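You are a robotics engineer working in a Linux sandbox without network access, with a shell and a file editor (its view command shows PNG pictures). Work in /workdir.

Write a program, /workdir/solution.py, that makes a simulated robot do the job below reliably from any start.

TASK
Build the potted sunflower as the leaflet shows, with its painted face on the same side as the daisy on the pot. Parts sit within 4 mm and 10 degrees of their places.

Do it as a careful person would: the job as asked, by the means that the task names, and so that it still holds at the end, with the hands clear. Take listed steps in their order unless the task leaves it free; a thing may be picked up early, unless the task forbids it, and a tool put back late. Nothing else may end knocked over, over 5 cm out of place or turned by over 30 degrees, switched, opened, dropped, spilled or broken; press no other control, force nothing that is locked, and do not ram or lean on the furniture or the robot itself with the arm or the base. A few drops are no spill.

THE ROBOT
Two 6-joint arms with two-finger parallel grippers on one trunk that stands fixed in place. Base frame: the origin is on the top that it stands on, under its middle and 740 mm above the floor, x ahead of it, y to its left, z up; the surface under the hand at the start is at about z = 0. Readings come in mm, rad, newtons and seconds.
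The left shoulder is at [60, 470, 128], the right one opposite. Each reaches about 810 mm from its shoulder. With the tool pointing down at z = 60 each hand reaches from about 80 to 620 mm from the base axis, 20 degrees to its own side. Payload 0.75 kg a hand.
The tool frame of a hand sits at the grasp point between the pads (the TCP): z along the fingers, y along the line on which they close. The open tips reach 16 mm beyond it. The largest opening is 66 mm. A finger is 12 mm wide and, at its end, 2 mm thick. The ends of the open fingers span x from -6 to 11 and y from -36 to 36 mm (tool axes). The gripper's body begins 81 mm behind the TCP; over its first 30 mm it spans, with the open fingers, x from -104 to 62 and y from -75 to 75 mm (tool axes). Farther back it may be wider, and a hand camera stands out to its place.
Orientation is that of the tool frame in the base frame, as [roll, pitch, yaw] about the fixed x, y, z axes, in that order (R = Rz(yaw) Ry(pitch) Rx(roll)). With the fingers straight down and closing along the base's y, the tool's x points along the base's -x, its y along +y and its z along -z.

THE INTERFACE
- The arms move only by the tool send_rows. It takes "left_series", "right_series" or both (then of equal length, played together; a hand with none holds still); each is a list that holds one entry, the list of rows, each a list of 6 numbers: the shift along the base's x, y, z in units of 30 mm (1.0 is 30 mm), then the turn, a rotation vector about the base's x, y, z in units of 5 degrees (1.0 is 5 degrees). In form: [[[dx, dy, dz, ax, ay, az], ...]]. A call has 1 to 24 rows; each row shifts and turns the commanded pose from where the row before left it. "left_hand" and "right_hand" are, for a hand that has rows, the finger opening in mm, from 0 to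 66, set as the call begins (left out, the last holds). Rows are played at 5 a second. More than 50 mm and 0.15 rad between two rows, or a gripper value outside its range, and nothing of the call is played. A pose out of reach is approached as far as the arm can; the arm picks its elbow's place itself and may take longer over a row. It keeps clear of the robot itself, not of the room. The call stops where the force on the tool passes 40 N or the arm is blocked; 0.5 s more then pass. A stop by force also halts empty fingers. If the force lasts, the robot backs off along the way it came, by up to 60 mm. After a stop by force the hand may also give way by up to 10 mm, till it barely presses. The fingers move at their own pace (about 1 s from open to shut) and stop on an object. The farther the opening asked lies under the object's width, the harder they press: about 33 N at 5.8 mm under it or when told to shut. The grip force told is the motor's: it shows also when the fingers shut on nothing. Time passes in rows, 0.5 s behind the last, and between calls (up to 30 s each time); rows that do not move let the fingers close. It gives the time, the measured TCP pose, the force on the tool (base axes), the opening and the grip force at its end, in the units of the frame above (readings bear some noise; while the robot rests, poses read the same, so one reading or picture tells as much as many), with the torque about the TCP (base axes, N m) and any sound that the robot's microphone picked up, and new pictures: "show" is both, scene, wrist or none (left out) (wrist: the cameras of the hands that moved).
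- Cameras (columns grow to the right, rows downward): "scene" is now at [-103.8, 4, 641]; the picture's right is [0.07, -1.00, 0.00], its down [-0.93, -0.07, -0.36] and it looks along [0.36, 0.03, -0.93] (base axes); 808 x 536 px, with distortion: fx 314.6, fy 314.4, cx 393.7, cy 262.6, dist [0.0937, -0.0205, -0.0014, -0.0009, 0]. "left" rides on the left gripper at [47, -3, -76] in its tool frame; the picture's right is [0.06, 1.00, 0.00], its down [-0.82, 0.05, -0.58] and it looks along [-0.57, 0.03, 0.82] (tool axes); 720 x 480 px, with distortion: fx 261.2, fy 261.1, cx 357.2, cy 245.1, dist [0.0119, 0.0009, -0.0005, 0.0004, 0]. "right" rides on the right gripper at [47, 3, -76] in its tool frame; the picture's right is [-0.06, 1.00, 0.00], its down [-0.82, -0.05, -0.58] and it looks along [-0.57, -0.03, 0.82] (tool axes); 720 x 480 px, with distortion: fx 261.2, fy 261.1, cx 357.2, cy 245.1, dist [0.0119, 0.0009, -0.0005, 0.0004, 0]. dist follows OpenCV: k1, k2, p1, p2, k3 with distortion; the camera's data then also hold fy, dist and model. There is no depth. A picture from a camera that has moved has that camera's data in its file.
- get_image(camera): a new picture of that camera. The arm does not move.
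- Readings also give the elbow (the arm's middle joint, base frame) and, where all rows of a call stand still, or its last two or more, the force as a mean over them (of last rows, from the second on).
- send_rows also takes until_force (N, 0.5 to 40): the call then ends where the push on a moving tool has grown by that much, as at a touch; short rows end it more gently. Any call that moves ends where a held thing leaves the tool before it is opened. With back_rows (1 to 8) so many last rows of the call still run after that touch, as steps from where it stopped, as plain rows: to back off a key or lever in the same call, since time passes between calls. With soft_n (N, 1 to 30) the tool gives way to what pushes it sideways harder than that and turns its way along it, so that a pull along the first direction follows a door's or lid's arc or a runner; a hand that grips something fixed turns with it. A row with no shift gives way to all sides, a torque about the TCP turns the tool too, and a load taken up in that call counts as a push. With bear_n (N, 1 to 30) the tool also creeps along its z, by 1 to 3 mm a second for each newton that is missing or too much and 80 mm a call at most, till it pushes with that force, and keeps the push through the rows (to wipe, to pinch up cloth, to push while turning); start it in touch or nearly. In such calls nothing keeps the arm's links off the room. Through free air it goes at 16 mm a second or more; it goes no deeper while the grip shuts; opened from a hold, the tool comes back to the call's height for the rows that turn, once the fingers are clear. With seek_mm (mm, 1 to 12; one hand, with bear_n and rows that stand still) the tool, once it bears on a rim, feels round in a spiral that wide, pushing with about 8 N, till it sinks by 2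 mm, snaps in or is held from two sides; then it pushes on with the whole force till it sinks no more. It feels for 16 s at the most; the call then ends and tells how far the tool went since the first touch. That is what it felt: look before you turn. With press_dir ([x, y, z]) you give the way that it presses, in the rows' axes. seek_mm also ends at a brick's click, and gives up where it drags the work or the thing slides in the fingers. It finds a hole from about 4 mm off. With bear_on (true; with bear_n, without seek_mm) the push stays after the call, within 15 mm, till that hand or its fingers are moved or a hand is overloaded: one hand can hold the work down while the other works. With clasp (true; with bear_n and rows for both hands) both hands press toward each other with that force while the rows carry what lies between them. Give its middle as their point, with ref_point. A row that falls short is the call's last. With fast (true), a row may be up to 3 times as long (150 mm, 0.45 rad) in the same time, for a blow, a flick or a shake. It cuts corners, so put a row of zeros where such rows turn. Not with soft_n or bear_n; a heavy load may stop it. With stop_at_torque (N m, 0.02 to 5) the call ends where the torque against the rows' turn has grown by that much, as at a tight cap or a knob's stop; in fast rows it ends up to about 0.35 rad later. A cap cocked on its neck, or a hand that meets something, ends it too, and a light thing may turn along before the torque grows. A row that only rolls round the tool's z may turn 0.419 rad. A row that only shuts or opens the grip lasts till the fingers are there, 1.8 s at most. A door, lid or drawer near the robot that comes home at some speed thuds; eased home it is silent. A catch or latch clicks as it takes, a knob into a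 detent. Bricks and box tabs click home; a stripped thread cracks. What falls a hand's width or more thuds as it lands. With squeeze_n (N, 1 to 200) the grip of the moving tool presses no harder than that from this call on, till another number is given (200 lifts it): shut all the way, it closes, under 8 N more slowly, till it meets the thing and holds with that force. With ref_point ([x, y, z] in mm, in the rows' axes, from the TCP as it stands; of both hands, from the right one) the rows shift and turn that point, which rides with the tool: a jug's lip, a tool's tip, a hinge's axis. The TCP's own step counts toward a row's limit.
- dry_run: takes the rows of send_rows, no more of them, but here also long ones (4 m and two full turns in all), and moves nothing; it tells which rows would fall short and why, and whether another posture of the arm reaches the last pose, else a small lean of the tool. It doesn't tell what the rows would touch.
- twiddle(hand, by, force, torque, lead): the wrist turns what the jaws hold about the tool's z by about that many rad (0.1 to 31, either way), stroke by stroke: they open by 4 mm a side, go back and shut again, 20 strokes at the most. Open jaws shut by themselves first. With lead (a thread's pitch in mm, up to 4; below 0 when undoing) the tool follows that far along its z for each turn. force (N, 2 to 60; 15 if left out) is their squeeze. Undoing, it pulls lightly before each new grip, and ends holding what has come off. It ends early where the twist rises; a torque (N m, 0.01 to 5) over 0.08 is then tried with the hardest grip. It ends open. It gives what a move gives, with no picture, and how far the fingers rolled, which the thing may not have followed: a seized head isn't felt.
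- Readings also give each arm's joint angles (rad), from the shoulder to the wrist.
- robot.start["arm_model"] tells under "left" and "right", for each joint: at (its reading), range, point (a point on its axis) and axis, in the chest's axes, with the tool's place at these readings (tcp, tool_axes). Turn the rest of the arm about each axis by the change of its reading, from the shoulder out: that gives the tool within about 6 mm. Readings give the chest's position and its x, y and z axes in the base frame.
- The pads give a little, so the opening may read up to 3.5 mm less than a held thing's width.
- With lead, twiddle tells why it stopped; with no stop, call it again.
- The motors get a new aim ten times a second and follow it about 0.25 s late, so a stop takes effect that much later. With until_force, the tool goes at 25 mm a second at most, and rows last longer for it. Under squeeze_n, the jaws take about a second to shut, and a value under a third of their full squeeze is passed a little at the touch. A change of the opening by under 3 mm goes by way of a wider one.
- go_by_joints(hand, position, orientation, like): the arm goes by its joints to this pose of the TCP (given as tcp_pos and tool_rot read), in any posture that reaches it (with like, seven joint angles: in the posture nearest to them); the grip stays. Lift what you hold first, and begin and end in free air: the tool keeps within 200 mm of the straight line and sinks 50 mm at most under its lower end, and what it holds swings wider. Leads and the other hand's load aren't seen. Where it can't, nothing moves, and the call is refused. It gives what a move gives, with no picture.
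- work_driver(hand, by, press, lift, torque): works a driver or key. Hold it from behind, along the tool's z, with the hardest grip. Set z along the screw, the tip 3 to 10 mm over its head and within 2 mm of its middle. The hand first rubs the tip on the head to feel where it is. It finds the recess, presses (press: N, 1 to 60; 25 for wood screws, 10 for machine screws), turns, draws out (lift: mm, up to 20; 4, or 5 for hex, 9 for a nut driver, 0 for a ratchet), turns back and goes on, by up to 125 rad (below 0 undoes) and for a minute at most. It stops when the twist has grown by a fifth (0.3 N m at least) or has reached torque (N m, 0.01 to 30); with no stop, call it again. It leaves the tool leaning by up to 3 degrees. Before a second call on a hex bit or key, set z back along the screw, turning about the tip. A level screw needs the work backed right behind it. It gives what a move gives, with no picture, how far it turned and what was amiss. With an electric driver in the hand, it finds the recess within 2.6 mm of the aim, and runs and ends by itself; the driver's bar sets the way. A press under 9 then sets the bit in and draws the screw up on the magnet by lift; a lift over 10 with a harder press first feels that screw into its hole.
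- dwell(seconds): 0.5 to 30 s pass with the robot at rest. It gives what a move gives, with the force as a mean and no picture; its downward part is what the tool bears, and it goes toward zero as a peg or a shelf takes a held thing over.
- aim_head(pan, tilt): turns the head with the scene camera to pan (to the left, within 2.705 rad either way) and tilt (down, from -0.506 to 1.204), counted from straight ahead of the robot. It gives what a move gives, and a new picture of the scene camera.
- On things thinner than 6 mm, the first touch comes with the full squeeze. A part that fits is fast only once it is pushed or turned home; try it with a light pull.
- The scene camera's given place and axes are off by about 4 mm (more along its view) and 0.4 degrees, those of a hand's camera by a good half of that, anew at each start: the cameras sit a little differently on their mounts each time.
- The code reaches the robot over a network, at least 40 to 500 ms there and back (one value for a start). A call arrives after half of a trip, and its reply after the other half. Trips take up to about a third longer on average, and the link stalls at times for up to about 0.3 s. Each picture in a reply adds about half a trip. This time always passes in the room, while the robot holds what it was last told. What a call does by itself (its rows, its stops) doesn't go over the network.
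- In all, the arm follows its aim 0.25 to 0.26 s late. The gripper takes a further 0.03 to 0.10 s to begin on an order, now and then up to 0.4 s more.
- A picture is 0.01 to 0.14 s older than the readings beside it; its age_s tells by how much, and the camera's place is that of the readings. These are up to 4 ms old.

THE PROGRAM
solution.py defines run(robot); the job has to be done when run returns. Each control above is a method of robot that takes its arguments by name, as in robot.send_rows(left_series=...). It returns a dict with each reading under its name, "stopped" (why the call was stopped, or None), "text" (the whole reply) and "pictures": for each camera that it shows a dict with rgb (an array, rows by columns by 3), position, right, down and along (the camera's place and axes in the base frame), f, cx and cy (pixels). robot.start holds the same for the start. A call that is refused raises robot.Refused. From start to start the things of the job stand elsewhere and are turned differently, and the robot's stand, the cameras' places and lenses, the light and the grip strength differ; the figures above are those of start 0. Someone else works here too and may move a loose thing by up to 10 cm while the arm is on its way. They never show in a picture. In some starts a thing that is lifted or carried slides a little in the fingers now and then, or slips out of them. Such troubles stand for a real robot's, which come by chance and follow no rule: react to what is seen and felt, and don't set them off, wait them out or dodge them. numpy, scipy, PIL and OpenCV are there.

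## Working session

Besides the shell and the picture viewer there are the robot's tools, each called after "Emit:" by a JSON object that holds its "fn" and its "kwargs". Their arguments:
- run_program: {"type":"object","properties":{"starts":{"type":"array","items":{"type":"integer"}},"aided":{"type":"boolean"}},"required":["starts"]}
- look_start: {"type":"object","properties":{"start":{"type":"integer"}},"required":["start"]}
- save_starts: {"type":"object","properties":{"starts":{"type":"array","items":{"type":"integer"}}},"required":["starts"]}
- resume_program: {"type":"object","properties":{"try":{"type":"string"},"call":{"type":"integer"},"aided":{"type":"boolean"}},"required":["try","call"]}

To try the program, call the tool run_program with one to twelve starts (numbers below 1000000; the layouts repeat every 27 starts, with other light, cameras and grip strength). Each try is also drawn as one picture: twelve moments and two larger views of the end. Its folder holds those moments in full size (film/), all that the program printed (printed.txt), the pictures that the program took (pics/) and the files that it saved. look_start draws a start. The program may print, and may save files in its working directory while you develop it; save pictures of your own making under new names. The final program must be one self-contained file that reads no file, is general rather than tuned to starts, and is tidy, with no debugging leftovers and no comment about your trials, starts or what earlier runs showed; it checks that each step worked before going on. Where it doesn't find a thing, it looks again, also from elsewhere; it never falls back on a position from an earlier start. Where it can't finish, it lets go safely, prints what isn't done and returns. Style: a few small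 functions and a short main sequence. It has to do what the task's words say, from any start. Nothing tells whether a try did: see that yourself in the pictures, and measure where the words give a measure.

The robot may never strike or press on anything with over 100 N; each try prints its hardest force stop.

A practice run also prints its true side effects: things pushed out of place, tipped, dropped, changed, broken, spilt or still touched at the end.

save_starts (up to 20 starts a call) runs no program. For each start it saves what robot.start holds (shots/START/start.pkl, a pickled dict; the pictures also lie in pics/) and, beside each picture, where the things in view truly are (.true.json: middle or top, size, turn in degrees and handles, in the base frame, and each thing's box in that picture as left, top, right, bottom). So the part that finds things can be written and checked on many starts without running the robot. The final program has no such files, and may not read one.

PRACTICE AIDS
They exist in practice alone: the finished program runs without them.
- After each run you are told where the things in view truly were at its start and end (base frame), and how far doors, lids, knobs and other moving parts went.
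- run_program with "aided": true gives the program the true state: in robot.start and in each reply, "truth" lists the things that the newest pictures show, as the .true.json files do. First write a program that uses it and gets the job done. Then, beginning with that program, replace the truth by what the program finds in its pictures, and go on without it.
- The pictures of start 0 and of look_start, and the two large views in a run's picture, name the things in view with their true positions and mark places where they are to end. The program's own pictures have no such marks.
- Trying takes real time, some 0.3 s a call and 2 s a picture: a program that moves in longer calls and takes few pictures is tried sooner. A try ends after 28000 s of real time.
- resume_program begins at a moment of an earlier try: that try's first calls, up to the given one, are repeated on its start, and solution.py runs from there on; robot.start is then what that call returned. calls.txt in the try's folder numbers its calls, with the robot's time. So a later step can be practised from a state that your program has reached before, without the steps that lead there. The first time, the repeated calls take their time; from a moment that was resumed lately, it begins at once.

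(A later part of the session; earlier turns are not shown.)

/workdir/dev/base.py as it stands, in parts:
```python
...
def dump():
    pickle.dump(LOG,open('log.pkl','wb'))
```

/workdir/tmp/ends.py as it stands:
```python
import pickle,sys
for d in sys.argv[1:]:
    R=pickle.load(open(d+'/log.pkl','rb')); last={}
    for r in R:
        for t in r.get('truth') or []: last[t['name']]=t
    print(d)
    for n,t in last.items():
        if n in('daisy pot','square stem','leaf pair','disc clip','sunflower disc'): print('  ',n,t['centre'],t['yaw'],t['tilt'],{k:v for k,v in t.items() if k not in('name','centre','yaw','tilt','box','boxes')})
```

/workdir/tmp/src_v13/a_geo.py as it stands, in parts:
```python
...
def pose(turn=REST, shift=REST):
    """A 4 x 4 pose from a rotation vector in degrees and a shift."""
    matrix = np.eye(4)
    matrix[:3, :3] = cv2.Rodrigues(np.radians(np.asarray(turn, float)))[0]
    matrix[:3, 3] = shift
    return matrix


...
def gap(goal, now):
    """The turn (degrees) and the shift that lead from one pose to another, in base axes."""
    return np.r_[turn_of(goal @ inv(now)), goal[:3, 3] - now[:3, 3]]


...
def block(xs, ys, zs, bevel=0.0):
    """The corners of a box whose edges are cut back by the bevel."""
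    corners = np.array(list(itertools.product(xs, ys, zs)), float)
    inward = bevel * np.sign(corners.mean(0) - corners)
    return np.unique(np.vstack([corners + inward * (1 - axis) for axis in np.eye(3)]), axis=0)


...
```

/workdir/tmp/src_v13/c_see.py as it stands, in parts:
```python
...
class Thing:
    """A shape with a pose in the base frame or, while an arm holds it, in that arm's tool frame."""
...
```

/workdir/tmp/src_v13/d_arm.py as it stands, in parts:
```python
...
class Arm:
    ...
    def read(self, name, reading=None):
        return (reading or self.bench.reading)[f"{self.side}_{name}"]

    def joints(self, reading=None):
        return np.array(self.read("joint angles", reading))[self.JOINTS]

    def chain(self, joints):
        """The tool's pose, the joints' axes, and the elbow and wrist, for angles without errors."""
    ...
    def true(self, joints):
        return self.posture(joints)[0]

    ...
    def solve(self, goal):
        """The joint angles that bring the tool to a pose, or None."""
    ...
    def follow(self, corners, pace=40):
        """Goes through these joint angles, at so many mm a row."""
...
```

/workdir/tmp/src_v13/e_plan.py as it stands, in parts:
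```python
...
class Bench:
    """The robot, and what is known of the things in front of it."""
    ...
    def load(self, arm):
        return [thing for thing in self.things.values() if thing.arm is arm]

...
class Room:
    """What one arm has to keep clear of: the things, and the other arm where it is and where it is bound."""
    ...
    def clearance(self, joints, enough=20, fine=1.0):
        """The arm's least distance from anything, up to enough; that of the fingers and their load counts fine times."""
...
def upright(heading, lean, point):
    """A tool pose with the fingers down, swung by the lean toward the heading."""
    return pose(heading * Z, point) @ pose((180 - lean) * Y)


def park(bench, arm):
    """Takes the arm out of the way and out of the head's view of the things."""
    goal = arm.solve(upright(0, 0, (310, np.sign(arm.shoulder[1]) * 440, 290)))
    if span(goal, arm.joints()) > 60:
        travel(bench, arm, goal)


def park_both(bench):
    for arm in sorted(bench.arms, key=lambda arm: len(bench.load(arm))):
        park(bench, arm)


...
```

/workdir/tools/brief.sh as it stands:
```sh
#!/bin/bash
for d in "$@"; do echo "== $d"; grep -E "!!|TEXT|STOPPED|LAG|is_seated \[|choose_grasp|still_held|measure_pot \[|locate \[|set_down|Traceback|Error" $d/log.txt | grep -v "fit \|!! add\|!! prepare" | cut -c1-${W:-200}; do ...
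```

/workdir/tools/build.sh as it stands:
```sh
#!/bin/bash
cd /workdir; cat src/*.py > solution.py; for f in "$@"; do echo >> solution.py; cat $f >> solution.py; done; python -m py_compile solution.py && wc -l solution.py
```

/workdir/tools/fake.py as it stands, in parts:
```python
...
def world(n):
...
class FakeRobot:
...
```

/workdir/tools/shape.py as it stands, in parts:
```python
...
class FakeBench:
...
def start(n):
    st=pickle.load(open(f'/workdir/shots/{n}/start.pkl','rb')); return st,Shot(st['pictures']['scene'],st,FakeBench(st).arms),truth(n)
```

Emit:
{"fn": "run_program", "kwargs": {"starts": [1,14,0,20,5,9], "aided": true}}

```text
start 1: the program ran to its end; ended at 6 s after 2 calls; force stops 0; side effects: none; picture: runs/016_start1/film.png
truly, at the start (base frame, mm): daisy pot middle [124.0, 54.0, 36.0], turned -83.0 degrees; square stem middle [115.0, -124.0, 86.0], turned -80.0 degrees; leaf pair middle [7.0, -248.0, 25.0], turned -107.0 degrees; disc clip middle [42.0, -93.0, 30.0], turned 31.0 degrees; sunflower disc middle [114.0, 277.0, 70.0], turned -76.0 degrees; sunflower leaflet middle [337.0, 88.0, 133.0], turned -97.0 degrees; flower parts board middle [75.0, -186.0, 20.0], turned -80.0 degrees; sunflower disc holder middle [117.0, 278.0, 16.0], turned -76.0 degrees
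truly, at the end (base frame, mm): daisy pot middle [124.0, 54.0, 36.0], turned -83.0 degrees; square stem middle [115.0, -124.0, 86.0], turned -80.0 degrees; leaf pair middle [7.0, -248.0, 25.0], turned -107.0 degrees; disc clip middle [42.0, -93.0, 30.0], turned 31.0 degrees; sunflower disc middle [114.0, 277.0, 70.0], turned -76.0 degrees; sunflower disc holder middle [117.0, 278.0, 16.0], turned -76.0 degrees; brush box middle [220.0, -723.0, 10.0], turned 1.0 degrees; sunflower leaflet middle [337.0, 88.0, 133.0], turned -97.0 degrees
0

start 14: the program ran to its end; ended at 6 s after 2 calls; force stops 0; side effects: none; picture: runs/016_start14/film.png
truly, at the start (base frame, mm): daisy pot middle [163.0, 46.0, 36.0], turned -115.0 degrees; square stem middle [205.0, -105.0, 86.0], turned -93.0 degrees; leaf pair middle [104.0, -278.0, 16.0], turned 165.0 degrees; disc clip middle [178.0, -175.0, 30.0], turned 58.0 degrees; sunflower disc middle [190.0, 258.0, 70.0], turned -69.0 degrees; sunflower leaflet middle [390.0, 18.0, 133.0], turned -94.0 degrees; flower parts board middle [153.0, -158.0, 20.0], turned -93.0 degrees; sunflower disc holder middle [192.0, 259.0, 16.0], turned -69.0 degrees
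truly, at the end (base frame, mm): daisy pot middle [163.0, 46.0, 36.0], turned -115.0 degrees; square stem middle [205.0, -105.0, 86.0], turned -93.0 degrees; leaf pair middle [104.0, -278.0, 16.0], turned 165.0 degrees; disc clip middle [178.0, -175.0, 30.0], turned 58.0 degrees; sunflower disc middle [190.0, 258.0, 70.0], turned -69.0 degrees; sunflower disc holder middle [192.0, 259.0, 16.0], turned -69.0 degrees; brush box middle [270.0, -723.0, 10.0], turned 1.0 degrees; flower parts board middle [153.0, -158.0, 20.0], turned -93.0 degrees
0

start 0: the program ran to its end; ended at 5 s after 2 calls; force stops 0; side effects: none; picture: runs/016_start0/film.png
truly, at the start (base frame, mm): daisy pot middle [147.0, 35.0, 36.0], turned -111.0 degrees; square stem middle [198.0, -115.0, 86.0], turned -90.0 degrees; leaf pair middle [263.0, -324.0, 16.0], turned -53.0 degrees; disc clip middle [3.0, -158.0, 21.0], turned 25.0 degrees; sunflower disc middle [163.0, 242.0, 70.0], turned -67.0 degrees; sunflower leaflet middle [383.0, 70.0, 133.0], turned -83.0 degrees; sunflower disc holder middle [165.0, 243.0, 16.0], turned -67.0 degrees; flower parts board middle [148.0, -170.0, 20.0], turned -90.0 degrees
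truly, at the end (base frame, mm): daisy pot middle [147.0, 35.0, 36.0], turned -111.0 degrees; square stem middle [198.0, -115.0, 86.0], turned -90.0 degrees; leaf pair middle [263.0, -324.0, 16.0], turned -53.0 degrees; disc clip middle [3.0, -158.0, 21.0], turned 25.0 degrees; sunflower disc middle [163.0, 242.0, 70.0], turned -67.0 degrees; sunflower disc holder middle [165.0, 243.0, 16.0], turned -67.0 degrees; brush box middle [270.0, -723.0, 10.0], turned 1.0 degrees; flower parts board middle [148.0, -170.0, 20.0], turned -90.0 degrees; sunflower leaflet middle [383.0, 70.0, 133.0], turned -83.0 degrees
0

start 20: the program ran to its end; ended at 4 s after 2 calls; force stops 0; side effects: none; picture: runs/016_start20/film.png
truly, at the start (base frame, mm): daisy pot middle [145.0, 10.0, 36.0], turned -97.0 degrees; square stem middle [198.0, -115.0, 86.0], turned -90.0 degrees; leaf pair middle [86.0, -212.0, 25.0], turned 103.0 degrees; disc clip middle [169.0, -295.0, 21.0], turned 112.0 degrees; sunflower disc middle [208.0, 218.0, 70.0], turned -83.0 degrees; sunflower disc holder middle [211.0, 218.0, 16.0], turned -83.0 degrees; flower parts board middle [148.0, -170.0, 20.0], turned -90.0 degrees; brush box middle [270.0, -723.0, 10.0], turned 1.0 degrees
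truly, at the end (base frame, mm): daisy pot middle [145.0, 10.0, 36.0], turned -97.0 degrees; square stem middle [198.0, -115.0, 86.0], turned -90.0 degrees; leaf pair middle [86.0, -212.0, 25.0], turned 103.0 degrees; disc clip middle [169.0, -295.0, 21.0], turned 112.0 degrees; sunflower disc middle [208.0, 218.0, 70.0], turned -83.0 degrees; sunflower disc holder middle [211.0, 218.0, 16.0], turned -83.0 degrees; brush box middle [270.0, -723.0, 10.0], turned 1.0 degrees; flower parts board middle [148.0, -170.0, 20.0], turned -90.0 degrees; sunflower leaflet middle [387.0, 58.0, 133.0], turned -92.0 degrees
0

start 5: the program ran to its end; ended at 6 s after 2 calls; force stops 0; side effects: none; picture: runs/016_start5/film.png
truly, at the start (base frame, mm): daisy pot middle [157.0, 64.0, 36.0], turned -22.0 degrees; square stem middle [210.0, -108.0, 86.0], turned -90.0 degrees; leaf pair middle [184.0, -67.0, 25.0], turned -179.0 degrees; disc clip middle [26.0, -204.0, 21.0], turned -74.0 degrees; sunflower disc middle [124.0, 256.0, 70.0], turned -59.0 degrees; sunflower leaflet middle [389.0, 85.0, 133.0], turned -94.0 degrees; flower parts board middle [159.0, -163.0, 20.0], turned -90.0 degrees; sunflower disc holder middle [126.0, 258.0, 16.0], turned -59.0 degrees
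truly, at the end (base frame, mm): daisy pot middle [157.0, 64.0, 36.0], turned -22.0 degrees; square stem middle [210.0, -108.0, 86.0], turned -90.0 degrees; leaf pair middle [184.0, -67.0, 25.0], turned -179.0 degrees; disc clip middle [26.0, -204.0, 21.0], turned -74.0 degrees; sunflower disc middle [124.0, 256.0, 70.0], turned -59.0 degrees; sunflower disc holder middle [126.0, 258.0, 16.0], turned -59.0 degrees; brush box middle [270.0, -723.0, 10.0], turned 1.0 degrees; sunflower leaflet middle [389.0, 85.0, 133.0], turned -94.0 degrees; flower parts board middle [159.0, -163.0, 20.0], turned -90.0 degrees
0

start 9: the program ran to its end; ended at 6 s after 2 calls; force stops 0; side effects: none; picture: runs/016_start9/film.png
truly, at the start (base frame, mm): daisy pot middle [168.0, 57.0, 36.0], turned -101.0 degrees; square stem middle [191.0, -113.0, 86.0], turned -86.0 degrees; leaf pair middle [66.0, -156.0, 25.0], turned -176.0 degrees; disc clip middle [155.0, -252.0, 30.0], turned 25.0 degrees; sunflower disc middle [161.0, 215.0, 70.0], turned -98.0 degrees; sunflower leaflet middle [373.0, 98.0, 133.0], turned -86.0 degrees; flower parts board middle [145.0, -171.0, 20.0], turned -86.0 degrees; sunflower disc holder middle [164.0, 215.0, 16.0], turned -98.0 degrees
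truly, at the end (base frame, mm): daisy pot middle [168.0, 57.0, 36.0], turned -101.0 degrees; square stem middle [191.0, -113.0, 86.0], turned -86.0 degrees; leaf pair middle [66.0, -156.0, 25.0], turned -176.0 degrees; disc clip middle [155.0, -252.0, 30.0], turned 25.0 degrees; sunflower disc middle [161.0, 215.0, 70.0], turned -98.0 degrees; sunflower disc holder middle [164.0, 215.0, 16.0], turned -98.0 degrees; sunflower leaflet middle [373.0, 98.0, 133.0], turned -86.0 degrees; brush box middle [270.0, -723.0, 10.0], turned 1.0 degrees; flower parts board middle [145.0, -171.0, 20.0], turned -86.0 degrees
0
```

```bash
cd /workdir; cat > dev/e6.py <<'E'
import pickle
def run(robot):
    bench=Bench(robot); park_both(bench); out=[]; rng=np.random.default_rng(1)
    bench.things['box']=Thing([(0,None,block((0,300),(-350,350),(0,170))),(0,None,block((290,500),(-220,330),(0,270)))],pose())
    for arm in (bench.right,bench.left):
        n=0; s=np.sign(arm.shoulder[1]); room=Room(bench,arm)
        for _ in range(3000):
            if n>=22: break
            T=upright(rng.uniform(-180,180),rng.uniform(0,80),(rng.uniform(50,400),s*rng.uniform(-100,450),rng.uniform(210,330))); q=arm.solve(T)
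            if q is None: continue
            q0=arm.joints()
            if any(room.clearance(j,30)<30 for j in np.linspace(q,q0,25)[:-2]): continue
            try: arm.follow([q])
            except Trouble as e: print(e); continue
            out.append((arm.side,q0,arm.command,arm.joints(),arm.read('force'))); n+=1
        park(bench,arm)
    pickle.dump(out,open('lag.pkl','wb')); print(len(out))
E
cat > tmp/t24.py <<'E'
import sys; sys.argv=sys.argv[:1]
exec(open('/workdir/tools/fake.py').read()); exec(open('/workdir/dev/e6.py').read())
os.chdir('/workdir/tmp'); st,W=world(1); R=FakeRobot(st); run(R)
E
python3 tmp/t24.py && tools/build.sh dev/e6.py
```

```text
44
1209 solution.py
```

Emit:
{"fn": "run_program", "kwargs": {"starts": [1,14,0,20,5,9], "aided": true}}

```text
start 1: the program ran to its end; ended at 182 s after 56 calls; force stops 0; side effects: none; picture: runs/017_start1/film.png
truly, at the start (base frame, mm): daisy pot middle [124.0, 54.0, 36.0], turned -83.0 degrees; square stem middle [115.0, -124.0, 86.0], turned -80.0 degrees; leaf pair middle [7.0, -248.0, 25.0], turned -107.0 degrees; disc clip middle [42.0, -93.0, 30.0], turned 31.0 degrees; sunflower disc middle [114.0, 277.0, 70.0], turned -76.0 degrees; sunflower leaflet middle [337.0, 88.0, 133.0], turned -97.0 degrees; flower parts board middle [75.0, -186.0, 20.0], turned -80.0 degrees; sunflower disc holder middle [117.0, 278.0, 16.0], turned -76.0 degrees
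truly, at the end (base frame, mm): daisy pot middle [124.0, 54.0, 36.0], turned -83.0 degrees; square stem middle [115.0, -124.0, 86.0], turned -80.0 degrees; leaf pair middle [7.0, -248.0, 25.0], turned -107.0 degrees; disc clip middle [42.0, -93.0, 30.0], turned 31.0 degrees; sunflower disc middle [114.0, 277.0, 70.0], turned -76.0 degrees; sunflower disc holder middle [117.0, 278.0, 16.0], turned -76.0 degrees; brush box middle [220.0, -723.0, 10.0], turned 1.0 degrees; sunflower leaflet middle [337.0, 88.0, 133.0], turned -97.0 degrees
44

start 14: the program ran to its end; ended at 187 s after 56 calls; force stops 0; side effects: none; picture: runs/017_start14/film.png
truly, at the start (base frame, mm): daisy pot middle [163.0, 46.0, 36.0], turned -115.0 degrees; square stem middle [205.0, -105.0, 86.0], turned -93.0 degrees; leaf pair middle [104.0, -278.0, 16.0], turned 165.0 degrees; disc clip middle [178.0, -175.0, 30.0], turned 58.0 degrees; sunflower disc middle [190.0, 258.0, 70.0], turned -69.0 degrees; sunflower leaflet middle [390.0, 18.0, 133.0], turned -94.0 degrees; flower parts board middle [153.0, -158.0, 20.0], turned -93.0 degrees; sunflower disc holder middle [192.0, 259.0, 16.0], turned -69.0 degrees
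truly, at the end (base frame, mm): daisy pot middle [163.0, 46.0, 36.0], turned -115.0 degrees; square stem middle [205.0, -105.0, 86.0], turned -93.0 degrees; leaf pair middle [104.0, -278.0, 16.0], turned 165.0 degrees; disc clip middle [178.0, -175.0, 30.0], turned 58.0 degrees; sunflower disc middle [190.0, 258.0, 70.0], turned -69.0 degrees; sunflower disc holder middle [192.0, 259.0, 16.0], turned -69.0 degrees; brush box middle [270.0, -723.0, 10.0], turned 1.0 degrees; flower parts board middle [153.0, -158.0, 20.0], turned -93.0 degrees
44

start 0: the program ran to its end; ended at 184 s after 56 calls; force stops 0; side effects: none; picture: runs/017_start0/film.png
truly, at the start (base frame, mm): daisy pot middle [147.0, 35.0, 36.0], turned -111.0 degrees; square stem middle [198.0, -115.0, 86.0], turned -90.0 degrees; leaf pair middle [263.0, -324.0, 16.0], turned -53.0 degrees; disc clip middle [3.0, -158.0, 21.0], turned 25.0 degrees; sunflower disc middle [163.0, 242.0, 70.0], turned -67.0 degrees; sunflower leaflet middle [383.0, 70.0, 133.0], turned -83.0 degrees; sunflower disc holder middle [165.0, 243.0, 16.0], turned -67.0 degrees; flower parts board middle [148.0, -170.0, 20.0], turned -90.0 degrees
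truly, at the end (base frame, mm): daisy pot middle [147.0, 35.0, 36.0], turned -111.0 degrees; square stem middle [198.0, -115.0, 86.0], turned -90.0 degrees; leaf pair middle [263.0, -324.0, 16.0], turned -53.0 degrees; disc clip middle [3.0, -158.0, 21.0], turned 25.0 degrees; sunflower disc middle [163.0, 242.0, 70.0], turned -67.0 degrees; sunflower disc holder middle [165.0, 243.0, 16.0], turned -67.0 degrees; brush box middle [270.0, -723.0, 10.0], turned 1.0 degrees; flower parts board middle [148.0, -170.0, 20.0], turned -90.0 degrees; sunflower leaflet middle [383.0, 70.0, 133.0], turned -83.0 degrees
44

start 20: the program ran to its end; ended at 193 s after 56 calls; force stops 0; side effects: none; picture: runs/017_start20/film.png
truly, at the start (base frame, mm): daisy pot middle [145.0, 10.0, 36.0], turned -97.0 degrees; square stem middle [198.0, -115.0, 86.0], turned -90.0 degrees; leaf pair middle [86.0, -212.0, 25.0], turned 103.0 degrees; disc clip middle [169.0, -295.0, 21.0], turned 112.0 degrees; sunflower disc middle [208.0, 218.0, 70.0], turned -83.0 degrees; sunflower disc holder middle [211.0, 218.0, 16.0], turned -83.0 degrees; flower parts board middle [148.0, -170.0, 20.0], turned -90.0 degrees; brush box middle [270.0, -723.0, 10.0], turned 1.0 degrees
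truly, at the end (base frame, mm): daisy pot middle [145.0, 10.0, 36.0], turned -97.0 degrees; square stem middle [198.0, -115.0, 86.0], turned -90.0 degrees; leaf pair middle [86.0, -212.0, 25.0], turned 103.0 degrees; disc clip middle [169.0, -295.0, 21.0], turned 112.0 degrees; sunflower disc middle [208.0, 218.0, 70.0], turned -83.0 degrees; sunflower disc holder middle [211.0, 218.0, 16.0], turned -83.0 degrees; brush box middle [270.0, -723.0, 10.0], turned 1.0 degrees; flower parts board middle [148.0, -170.0, 20.0], turned -90.0 degrees; sunflower leaflet middle [387.0, 58.0, 133.0], turned -92.0 degrees
44

start 5: the program ran to its end; ended at 192 s after 57 calls; force stops 0; side effects: none; picture: runs/017_start5/film.png
truly, at the start (base frame, mm): daisy pot middle [157.0, 64.0, 36.0], turned -22.0 degrees; square stem middle [210.0, -108.0, 86.0], turned -90.0 degrees; leaf pair middle [184.0, -67.0, 25.0], turned -179.0 degrees; disc clip middle [26.0, -204.0, 21.0], turned -74.0 degrees; sunflower disc middle [124.0, 256.0, 70.0], turned -59.0 degrees; sunflower leaflet middle [389.0, 85.0, 133.0], turned -94.0 degrees; flower parts board middle [159.0, -163.0, 20.0], turned -90.0 degrees; sunflower disc holder middle [126.0, 258.0, 16.0], turned -59.0 degrees
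truly, at the end (base frame, mm): daisy pot middle [157.0, 64.0, 36.0], turned -22.0 degrees; square stem middle [210.0, -108.0, 86.0], turned -90.0 degrees; leaf pair middle [184.0, -67.0, 25.0], turned -179.0 degrees; disc clip middle [26.0, -204.0, 21.0], turned -74.0 degrees; sunflower disc middle [124.0, 256.0, 70.0], turned -59.0 degrees; sunflower disc holder middle [126.0, 258.0, 16.0], turned -59.0 degrees; brush box middle [270.0, -723.0, 10.0], turned 1.0 degrees; sunflower leaflet middle [389.0, 85.0, 133.0], turned -94.0 degrees; flower parts board middle [159.0, -163.0, 20.0], turned -90.0 degrees
44

start 9: the program ran to its end; ended at 180 s after 57 calls; force stops 0; side effects: none; picture: runs/017_start9/film.png
truly, at the start (base frame, mm): daisy pot middle [168.0, 57.0, 36.0], turned -101.0 degrees; square stem middle [191.0, -113.0, 86.0], turned -86.0 degrees; leaf pair middle [66.0, -156.0, 25.0], turned -176.0 degrees; disc clip middle [155.0, -252.0, 30.0], turned 25.0 degrees; sunflower disc middle [161.0, 215.0, 70.0], turned -98.0 degrees; sunflower leaflet middle [373.0, 98.0, 133.0], turned -86.0 degrees; flower parts board middle [145.0, -171.0, 20.0], turned -86.0 degrees; sunflower disc holder middle [164.0, 215.0, 16.0], turned -98.0 degrees
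truly, at the end (base frame, mm): daisy pot middle [168.0, 57.0, 36.0], turned -101.0 degrees; square stem middle [191.0, -113.0, 86.0], turned -86.0 degrees; leaf pair middle [66.0, -156.0, 25.0], turned -176.0 degrees; disc clip middle [155.0, -252.0, 30.0], turned 25.0 degrees; sunflower disc middle [161.0, 215.0, 70.0], turned -98.0 degrees; sunflower disc holder middle [164.0, 215.0, 16.0], turned -98.0 degrees; brush box middle [270.0, -723.0, 10.0], turned 1.0 degrees; sunflower leaflet middle [373.0, 98.0, 133.0], turned -86.0 degrees; flower parts board middle [145.0, -171.0, 20.0], turned -86.0 degrees
44
```

```bash
cd /workdir; cat > tmp/t25.py <<'E'
exec(open('/workdir/tools/shape.py').read())
np.set_printoptions(precision=1)
st,_,_=start(1); b=FakeBench(st)
def levers(arm,q):
    T,axes,el,wr=arm.chain(q); hand=(wr+T[:3,3])/2
    pts=[((arm.shoulder+el)/2,1),((el+wr)/2,1),(hand,1.5)]
    piv=[arm.shoulder,arm.shoulder,el,wr,wr,wr]; firsts=[0,0,1,2,2,2]
    return np.array([sum(m*np.cross(p-piv[j],-Z)@axes[j] for p,m in pts[firsts[j]:]) for j in range(6)])*arm.signs/1000
for n in (1,14,0,20,5,9):
    out=pickle.load(open(f'runs/017_start{n}/lag.pkl','rb'))
    for k,arm in enumerate(b.arms):
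        D=[o for o in out if o[0]==arm.side]; lag=np.array([o[3]-o[2] for o in D])*1000; L=np.array([levers(arm,o[3]) for o in D]); S=np.array([np.sign(o[2]-o[1]) for o in D])
        dz=np.array([gap(arm.chain(o[3])[0],arm.chain(o[2])[0])[3:] for o in D]); txt=''
        for j in range(6):
            A=np.c_[L[:,j],S[:,j]]; c=np.linalg.lstsq(A,lag[:,j],rcond=None)[0]; txt+=f' | {c[0]*L[:,j].mean() if j in(1,2,4) else 0:5.1f} f{-c[1]:4.1f} r{np.std(lag[:,j]-A@c):3.1f}'
        print(n,arm.side[0],f'dz {dz[:,2].mean():5.1f} [{dz[:,2].min():5.1f} {dz[:,2].max():5.1f}] xy {norm(dz[:,:2],axis=1).max():4.1f}',txt)
E
python3 tmp/t25.py
```

```text
1 l dz   3.2 [ -6.5   9.9] xy  5.0  |   0.0 f 4.7 r7.8 |  18.4 f 6.5 r15.3 | -30.6 f 1.7 r24.4 |   0.0 f 1.0 r10.9 |   4.5 f 3.0 r26.7 |   0.0 f13.2 r13.2
1 r dz  -0.5 [-13.0   5.5] xy  5.9  |   0.0 f 2.9 r11.2 |   7.0 f 6.3 r10.1 |  -5.0 f 8.4 r10.4 |   0.0 f-3.5 r14.3 |   0.2 f-6.4 r9.8 |   0.0 f 4.8 r10.9
14 l dz   4.4 [ -7.2   9.9] xy  4.2  |   0.0 f 3.3 r7.1 |  18.2 f 6.4 r15.7 | -34.6 f 1.0 r23.6 |   0.0 f 0.5 r10.7 |   4.6 f 3.9 r25.8 |   0.0 f13.6 r13.3
14 r dz  -0.2 [-11.5   6.3] xy  6.0  |   0.0 f 1.2 r11.8 |   6.4 f 5.9 r10.2 |  -5.0 f 8.6 r12.5 |   0.0 f-4.5 r15.0 |   0.4 f-7.7 r10.9 |   0.0 f 3.1 r11.2
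0 l dz   4.2 [ -7.8  10.7] xy  4.4  |   0.0 f 2.8 r8.0 |  16.2 f 5.9 r18.0 | -31.4 f 0.9 r28.5 |   0.0 f 0.2 r11.3 |   4.4 f-1.0 r28.8 |   0.0 f13.0 r13.6
0 r dz   0.2 [-11.2   6.1] xy  5.1  |   0.0 f 3.7 r10.6 |  10.3 f 7.1 r9.3 | -10.4 f 5.2 r11.9 |   0.0 f-3.9 r11.4 |  -0.5 f-4.6 r10.5 |   0.0 f 4.3 r8.0
20 l dz   0.4 [ -4.2   4.8] xy  5.6  |   0.0 f 2.9 r10.7 |  13.6 f 8.8 r5.9 | -11.3 f 5.5 r7.8 |   0.0 f 3.2 r10.0 |   7.5 f 1.0 r12.3 |   0.0 f 6.3 r7.9
20 r dz  -1.1 [-12.1   5.8] xy  6.5  |   0.0 f 3.3 r10.4 |   8.6 f 6.3 r8.8 |  -3.8 f 8.4 r14.1 |   0.0 f-2.6 r9.5 |  -0.7 f-5.0 r11.9 |   0.0 f 4.3 r7.2
5 l dz   1.5 [ -4.9   6.7] xy  5.4  |   0.0 f 4.4 r7.0 |  20.6 f 7.1 r10.6 | -27.0 f 0.7 r16.4 |   0.0 f 4.0 r9.3 |   3.6 f 1.3 r21.5 |   0.0 f13.4 r10.2
5 r dz   2.2 [ -8.3   8.1] xy  6.2  |   0.0 f 2.1 r11.9 |   8.4 f 6.9 r10.5 | -14.8 f 5.5 r12.9 |   0.0 f-2.9 r15.6 |  -0.3 f 0.8 r12.8 |   0.0 f 3.7 r13.4
9 l dz   3.0 [ -9.8   9.0] xy  6.3  |   0.0 f 3.8 r6.1 |  11.8 f 5.4 r16.7 | -22.1 f 3.2 r23.7 |   0.0 f-0.2 r10.9 |   6.8 f 2.2 r26.0 |   0.0 f11.2 r11.9
9 r dz  -0.9 [-12.3   5.4] xy  5.6  |   0.0 f 2.9 r10.9 |   4.3 f 5.9 r9.9 |  -0.7 f 8.9 r12.1 |   0.0 f-2.9 r12.2 |   0.8 f-7.9 r10.2 |   0.0 f 4.6 r10.8
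```

```bash
cd /workdir; python3 tmp/ends.py runs/014_start{0,25,18,14,20,1} runs/012_start{0,13,21} runs/013_start21 | cut -c1-170; grep -h "is_seated \['disc" runs/014*/log.txt | cut -c1-150; python3 - <<'E'
import json
print(json.dumps(json.load(open('/workdir/shots/0/pics/000_scene.true.json')))[:2500])
E
```

```text
runs/014_start0
   daisy pot [147.0, 35.0, 36.0] -111.0 0 {'size': [107.0, 107.0, 72.0], 'foot_top_z': [0.0, 72.0]}
   square stem [147.0, 35.0, 112.0] -111.0 0 {'size': [22.0, 22.0, 150.0], 'foot_top_z': [37.0, 187.0]}
   leaf pair [147.0, 35.0, 114.0] -111.0 0 {'size': [134.0, 29.0, 31.0], 'foot_top_z': [99.0, 130.0]}
   disc clip [147.0, 35.0, 192.0] 68.0 0 {'size': [40.0, 26.0, 41.0], 'foot_top_z': [171.0, 212.0]}
   sunflower disc [145.0, 36.0, 254.0] -112.0 92 {'size': [120.0, 120.0, 1.0], 'foot_top_z': [190.0, 318.0]}
runs/014_start25
   daisy pot [187.0, 35.0, 36.0] -99.0 0 {'size': [107.0, 107.0, 72.0], 'foot_top_z': [0.0, 72.0]}
   square stem [187.0, 35.0, 112.0] 171.0 0 {'size': [22.0, 22.0, 150.0], 'foot_top_z': [37.0, 187.0]}
   leaf pair [187.0, 35.0, 114.0] 82.0 0 {'size': [134.0, 29.0, 31.0], 'foot_top_z': [99.0, 130.0]}
   disc clip [187.0, 34.0, 191.0] -99.0 0 {'size': [40.0, 26.0, 41.0], 'foot_top_z': [171.0, 212.0]}
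   sunflower disc [185.0, 33.0, 254.0] -99.0 91 {'size': [120.0, 120.0, 1.0], 'foot_top_z': [192.0, 316.0]}
runs/014_start18
   daisy pot [177.0, 40.0, 36.0] -116.0 0 {'size': [107.0, 107.0, 72.0], 'foot_top_z': [0.0, 72.0]}
   square stem [178.0, 41.0, 112.0] -26.0 0 {'size': [22.0, 22.0, 150.0], 'foot_top_z': [37.0, 187.0]}
   leaf pair [178.0, 41.0, 114.0] -116.0 0 {'size': [134.0, 29.0, 31.0], 'foot_top_z': [99.0, 130.0]}
   disc clip [178.0, 41.0, 191.0] -117.0 0 {'size': [40.0, 26.0, 41.0], 'foot_top_z': [171.0, 212.0]}
   sunflower disc [178.0, 42.0, 254.0] -117.0 90 {'size': [120.0, 120.0, 1.0], 'foot_top_z': [193.0, 315.0]}
runs/014_start14
   daisy pot [163.0, 46.0, 36.0] -115.0 0 {'size': [107.0, 107.0, 72.0], 'foot_top_z': [0.0, 72.0]}
   square stem [163.0, 46.0, 112.0] -25.0 0 {'size': [22.0, 22.0, 150.0], 'foot_top_z': [37.0, 187.0]}
   leaf pair [164.0, 47.0, 114.0] -116.0 0 {'size': [134.0, 29.0, 31.0], 'foot_top_z': [99.0, 130.0]}
   disc clip [163.0, 47.0, 192.0] 62.0 0 {'size': [40.0, 26.0, 41.0], 'foot_top_z': [171.0, 212.0]}
   sunflower disc [166.0, 46.0, 254.0] -117.0 87 {'size': [120.0, 120.0, 1.0], 'foot_top_z': [192.0, 316.0]}
runs/014_start20
   daisy pot [145.0, 10.0, 36.0] -97.0 0 {'size': [107.0, 107.0, 72.0], 'foot_top_z': [0.0, 72.0]}
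   square stem [145.0, 11.0, 112.0] -6.0 0 {'size': [22.0, 22.0, 150.0], 'foot_top_z': [37.0, 187.0]}
   leaf pair [145.0, 10.0, 114.0] 84.0 0 {'size': [134.0, 29.0, 31.0], 'foot_top_z': [99.0, 130.0]}
   disc clip [145.0, 11.0, 192.0] 85.0 0 {'size': [40.0, 26.0, 41.0], 'foot_top_z': [171.0, 212.0]}
   sunflower disc [143.0, 10.0, 254.0] -95.0 92 {'size': [120.0, 120.0, 1.0], 'foot_top_z': [192.0, 316.0]}
runs/014_start1
   daisy pot [135.0, 134.0, 36.0] -83.0 0 {'size': [107.0, 107.0, 72.0], 'foot_top_z': [0.0, 72.0]}
   square stem [135.0, 134.0, 112.0] 7.0 0 {'size': [22.0, 22.0, 150.0], 'foot_top_z': [37.0, 187.0]}
   leaf pair [135.0, 135.0, 114.0] -83.0 0 {'size': [134.0, 29.0, 31.0], 'foot_top_z': [99.0, 130.0]}
   disc clip [135.0, 134.0, 191.0] 97.0 0 {'size': [40.0, 26.0, 41.0], 'foot_top_z': [171.0, 212.0]}
   sunflower disc [134.0, 133.0, 254.0] -82.0 91 {'size': [120.0, 120.0, 1.0], 'foot_top_z': [192.0, 316.0]}
runs/012_start0
   daisy pot [147.0, 35.0, 36.0] -111.0 0 {'size': [107.0, 107.0, 72.0], 'foot_top_z': [0.0, 72.0]}
   square stem [147.0, 35.0, 112.0] -21.0 0 {'size': [22.0, 22.0, 150.0], 'foot_top_z': [37.0, 187.0]}
   leaf pair [147.0, 35.0, 115.0] 70.0 0 {'size': [134.0, 29.0, 31.0], 'foot_top_z': [99.0, 130.0]}
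   disc clip [238.0, -322.0, 21.0] 99.0 0 {'size': [40.0, 26.0, 41.0], 'foot_top_z': [0.0, 41.0]}
   sunflower disc [163.0, 242.0, 70.0] -67.0 93 {'size': [120.0, 120.0, 1.0], 'foot_top_z': [10.0, 130.0]}
runs/012_start13
   daisy pot [164.0, 26.0, 36.0] -76.0 0 {'size': [107.0, 107.0, 72.0], 'foot_top_z': [0.0, 72.0]}
   square stem [165.0, 26.0, 112.0] -166.0 0 {'size': [22.0, 22.0, 150.0], 'foot_top_z': [37.0, 187.0]}
   leaf pair [165.0, 27.0, 114.0] 105.0 0 {'size': [134.0, 29.0, 31.0], 'foot_top_z': [99.0, 130.0]}
   disc clip [164.0, 26.0, 192.0] 104.0 0 {'size': [40.0, 26.0, 41.0], 'foot_top_z': [171.0, 212.0]}
   sunflower disc [167.0, 28.0, 254.0] -75.0 87 {'size': [120.0, 120.0, 1.0], 'foot_top_z': [191.0, 317.0]}
runs/012_start21
   daisy pot [177.0, -24.0, 36.0] 77.0 0 {'size': [107.0, 107.0, 72.0], 'foot_top_z': [0.0, 72.0]}
   square stem [177.0, -24.0, 112.0] -13.0 0 {'size': [22.0, 22.0, 150.0], 'foot_top_z': [37.0, 187.0]}
   leaf pair [177.0, -24.0, 114.0] 77.0 0 {'size': [134.0, 29.0, 31.0], 'foot_top_z': [99.0, 130.0]}
   disc clip [178.0, -24.0, 192.0] 77.0 0 {'size': [40.0, 26.0, 41.0], 'foot_top_z': [171.0, 212.0]}
   sunflower disc [177.0, -24.0, 254.0] 78.0 90 {'size': [120.0, 120.0, 1.0], 'foot_top_z': [189.0, 319.0]}
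[391 744s] is_seated ['disc'] 0.2s False [ 3.  -3.7  0.4] [ 3.3  0.8 -0.5]
[402 774s] is_seated ['disc'] 0.4s False [ 1.4 -2.9  0.2] [ 3.2 -0.5  0.1]
[465 862s] is_seated ['disc'] 0.3s False [-0.1  4.  -0.8] [-3.   0.3  0.7]
[476 894s] is_seated ['disc'] 0.6s False [0.6 3.7 0. ] [-3.6 -0.7 -0. ]
[550 994s] is_seated ['disc'] 0.3s True [-1.8 -1.3  0.1] [ 1.9 -1.1 -0.2]
[485 1000s] is_seated ['disc'] 0.6s False [-1.  -4.1  0.4] [ 4.3 -1.5 -0.2]
[496 1032s] is_seated ['disc'] 0.6s False [-0.9 -3.5  0.9] [ 4.3 -1.6 -1. ]
[555 1114s] is_seated ['disc'] 0.4s True [0.7 0.  0.4] [ 0.6 -1.  -0.5]
[398 833s] is_seated ['disc'] 1.8s False [ 5.6  4.1 -4.5] [-1.8 -0.2 -0.7]
[410 866s] is_seated ['disc'] 0.5s True [-1.2  2.8 -0.9] [-1.7 -0.   0. ]
[407 733s] is_seated ['disc'] 0.2s True [-0.2  0.8 -0.2] [ 0.2 -0.6 -1. ]
[362 798s] is_seated ['disc'] 0.2s False [ 2.6 -3.2  0.3] [ 2.9  0.6 -0. ]
[372 829s] is_seated ['disc'] 0.4s True [ 1.1 -2.9  0.4] [ 3.1 -0.9 -0.1]
[370 751s] is_seated ['disc'] 0.3s True [ 0.5 -0.3  0.4] [ 0.1 -1.4 -0.1]
{"time_s": 0.0, "things": [{"name": "daisy pot", "centre": [147.0, 35.0, 36.0], "size": [107.0, 107.0, 72.0], "yaw": -111.0, "tilt": 0, "foot_top_z": [0.0, 72.0], "box": [362, 222, 417, 277]}, {"name": "square stem", "centre": [198.0, -115.0, 86.0], "size": [22.0, 22.0, 150.0], "yaw": -90.0, "tilt": 0, "foot_top_z": [11.0, 161.0], "box": [460, 203, 480, 238]}, {"name": "leaf pair", "centre": [263.0, -324.0, 16.0], "size": [134.0, 29.0, 31.0], "yaw": -53.0, "tilt": 0, "foot_top_z": [0.0, 31.0], "box": [536, 201, 585, 234]}, {"name": "disc clip", "centre": [3.0, -158.0, 21.0], "size": [40.0, 26.0, 41.0], "yaw": 25.0, "tilt": 0, "foot_top_z": [0.0, 41.0], "box": [475, 320, 496, 344]}, {"name": "sunflower disc", "centre": [163.0, 242.0, 70.0], "size": [120.0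, 120.0, 1.0], "yaw": -67.0, "tilt": 93, "foot_top_z": [10.0, 130.0], "box": [254, 215, 318, 246]}, {"name": "sunflower leaflet", "centre": [383.0, 70.0, 133.0], "size": [420.0, 193.0, 265.0], "yaw": -83.0, "tilt": 0, "foot_top_z": [0.0, 265.0], "box": [260, 32, 504, 205]}, {"name": "sunflower disc holder", "centre": [165.0, 243.0, 16.0], "size": [130.0, 70.0, 32.0], "yaw": -67.0, "tilt": 0, "foot_top_z": [0.0, 32.0], "box": [260, 217, 330, 267]}, {"name": "flower parts board", "centre": [148.0, -170.0, 20.0], "size": [200.0, 190.0, 39.0], "yaw": -90.0, "tilt": 0, "foot_top_z": [0.0, 39.0], "box": [437, 222, 539, 313]}]}Traceback (most recent call last):
  File "/workdir/tmp/ends.py", line 3, in <module>
    R=pickle.load(open(d+'/log.pkl','rb')); last={}
                  ~~~~^^^^^^^^^^^^^^^^^^^
FileNotFoundError: [Errno 2] No such file or directory: 'runs/013_start21/log.pkl'
```

```bash
cd /workdir; grep -h "TEXT\|STOPPED" runs/01[2-4]*/log.txt | sed 's/^\[[^]]*\] //' | sed 's/[0-9.]\+/N/g' | sort | uniq -c | sort -rn | head -20 | cut -c1-330; W=170 tools/brief.sh runs/014_start5 | head -30
```

```text
     10 TEXT right hand out of reach, approached as far as the arm can: row N (row N: the arm would meet the robot's body; short by N mm and N rad)
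== runs/014_start5
[48 162s] measure_pot [] 18.0s  pot[ 1.4 -2.8  2. ]y-1.0t0.0/0
[59 196s] locate ['stem'] 11.8s  stem[ 1.1 -2.6 -2.5]y90.5t0.8/0
[60 212s] choose_grasp ['stem'] 0.2s right width 10 back 0 worth 3 lean 10
[130 307s] is_seated ['stem'] 0.5s True [-0.1 -0.   0.5] [-0.   0.7 -0.3]
[141 346s] locate ['leaves'] 2.2s  leaves[ 1.2 -2.8 -1.7]y-179.9t0.5/0
[142 352s] !! choose_grasp Trouble('no grasp of the leaves leaves room')
[142 352s] !! pick Trouble('no grasp of the leaves leaves room')
[151 379s] locate ['leaves'] 1.9s  leaves[ 0.6 -2.5 -2.4]y-179.9t0.6/0
[152 384s] choose_grasp ['leaves'] 2.9s right width 24 back 4 worth 3 lean 35
[160 400s] !! pick Trouble('the fingers met something above the leaves')
[174 433s] locate ['leaves'] 2.0s  leaves[ 1.2 -2.5 -2. ]y179.9t0.8/0
[176 442s] choose_grasp ['leaves'] 1.9s left width 24 back 4 worth 3 lean 25
[182 456s] !! pick Trouble('the fingers met something above the leaves')
[196 496s] locate ['leaves'] 2.1s  leaves[ 0.6 -2.3 -2. ]y-180.0t0.6/0
[197 502s] !! choose_grasp Trouble('no grasp of the leaves leaves room')
[197 502s] !! pick Trouble('no grasp of the leaves leaves room')
[207 537s] locate ['leaves'] 2.9s  leaves[ 0.9 -2.3 -2. ]y-179.9t0.5/0
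[208 545s] !! choose_grasp Trouble('no grasp of the leaves leaves room')
[208 545s] !! pick Trouble('no grasp of the leaves leaves room')
[217 574s] locate ['leaves'] 2.0s  leaves[ 0.8 -2.3 -1.8]y-179.9t0.6/0
[218 581s] !! choose_grasp Trouble('no grasp of the leaves leaves room')
[218 581s] !! pick Trouble('no grasp of the leaves leaves room')
[226 609s] locate ['leaves'] 2.1s  leaves[ 0.5 -2.4 -1.8]y180.0t0.7/0
[227 614s] !! choose_grasp Trouble('no grasp of the leaves leaves room')
[227 614s] !! pick Trouble('no grasp of the leaves leaves room')
[236 642s] locate ['leaves'] 2.3s  leaves[ 0.6 -2.3 -2.1]y179.9t0.5/0
[237 648s] !! choose_grasp Trouble('no grasp of the leaves leaves room')
[237 648s] !! pick Trouble('no grasp of the leaves leaves room')
```

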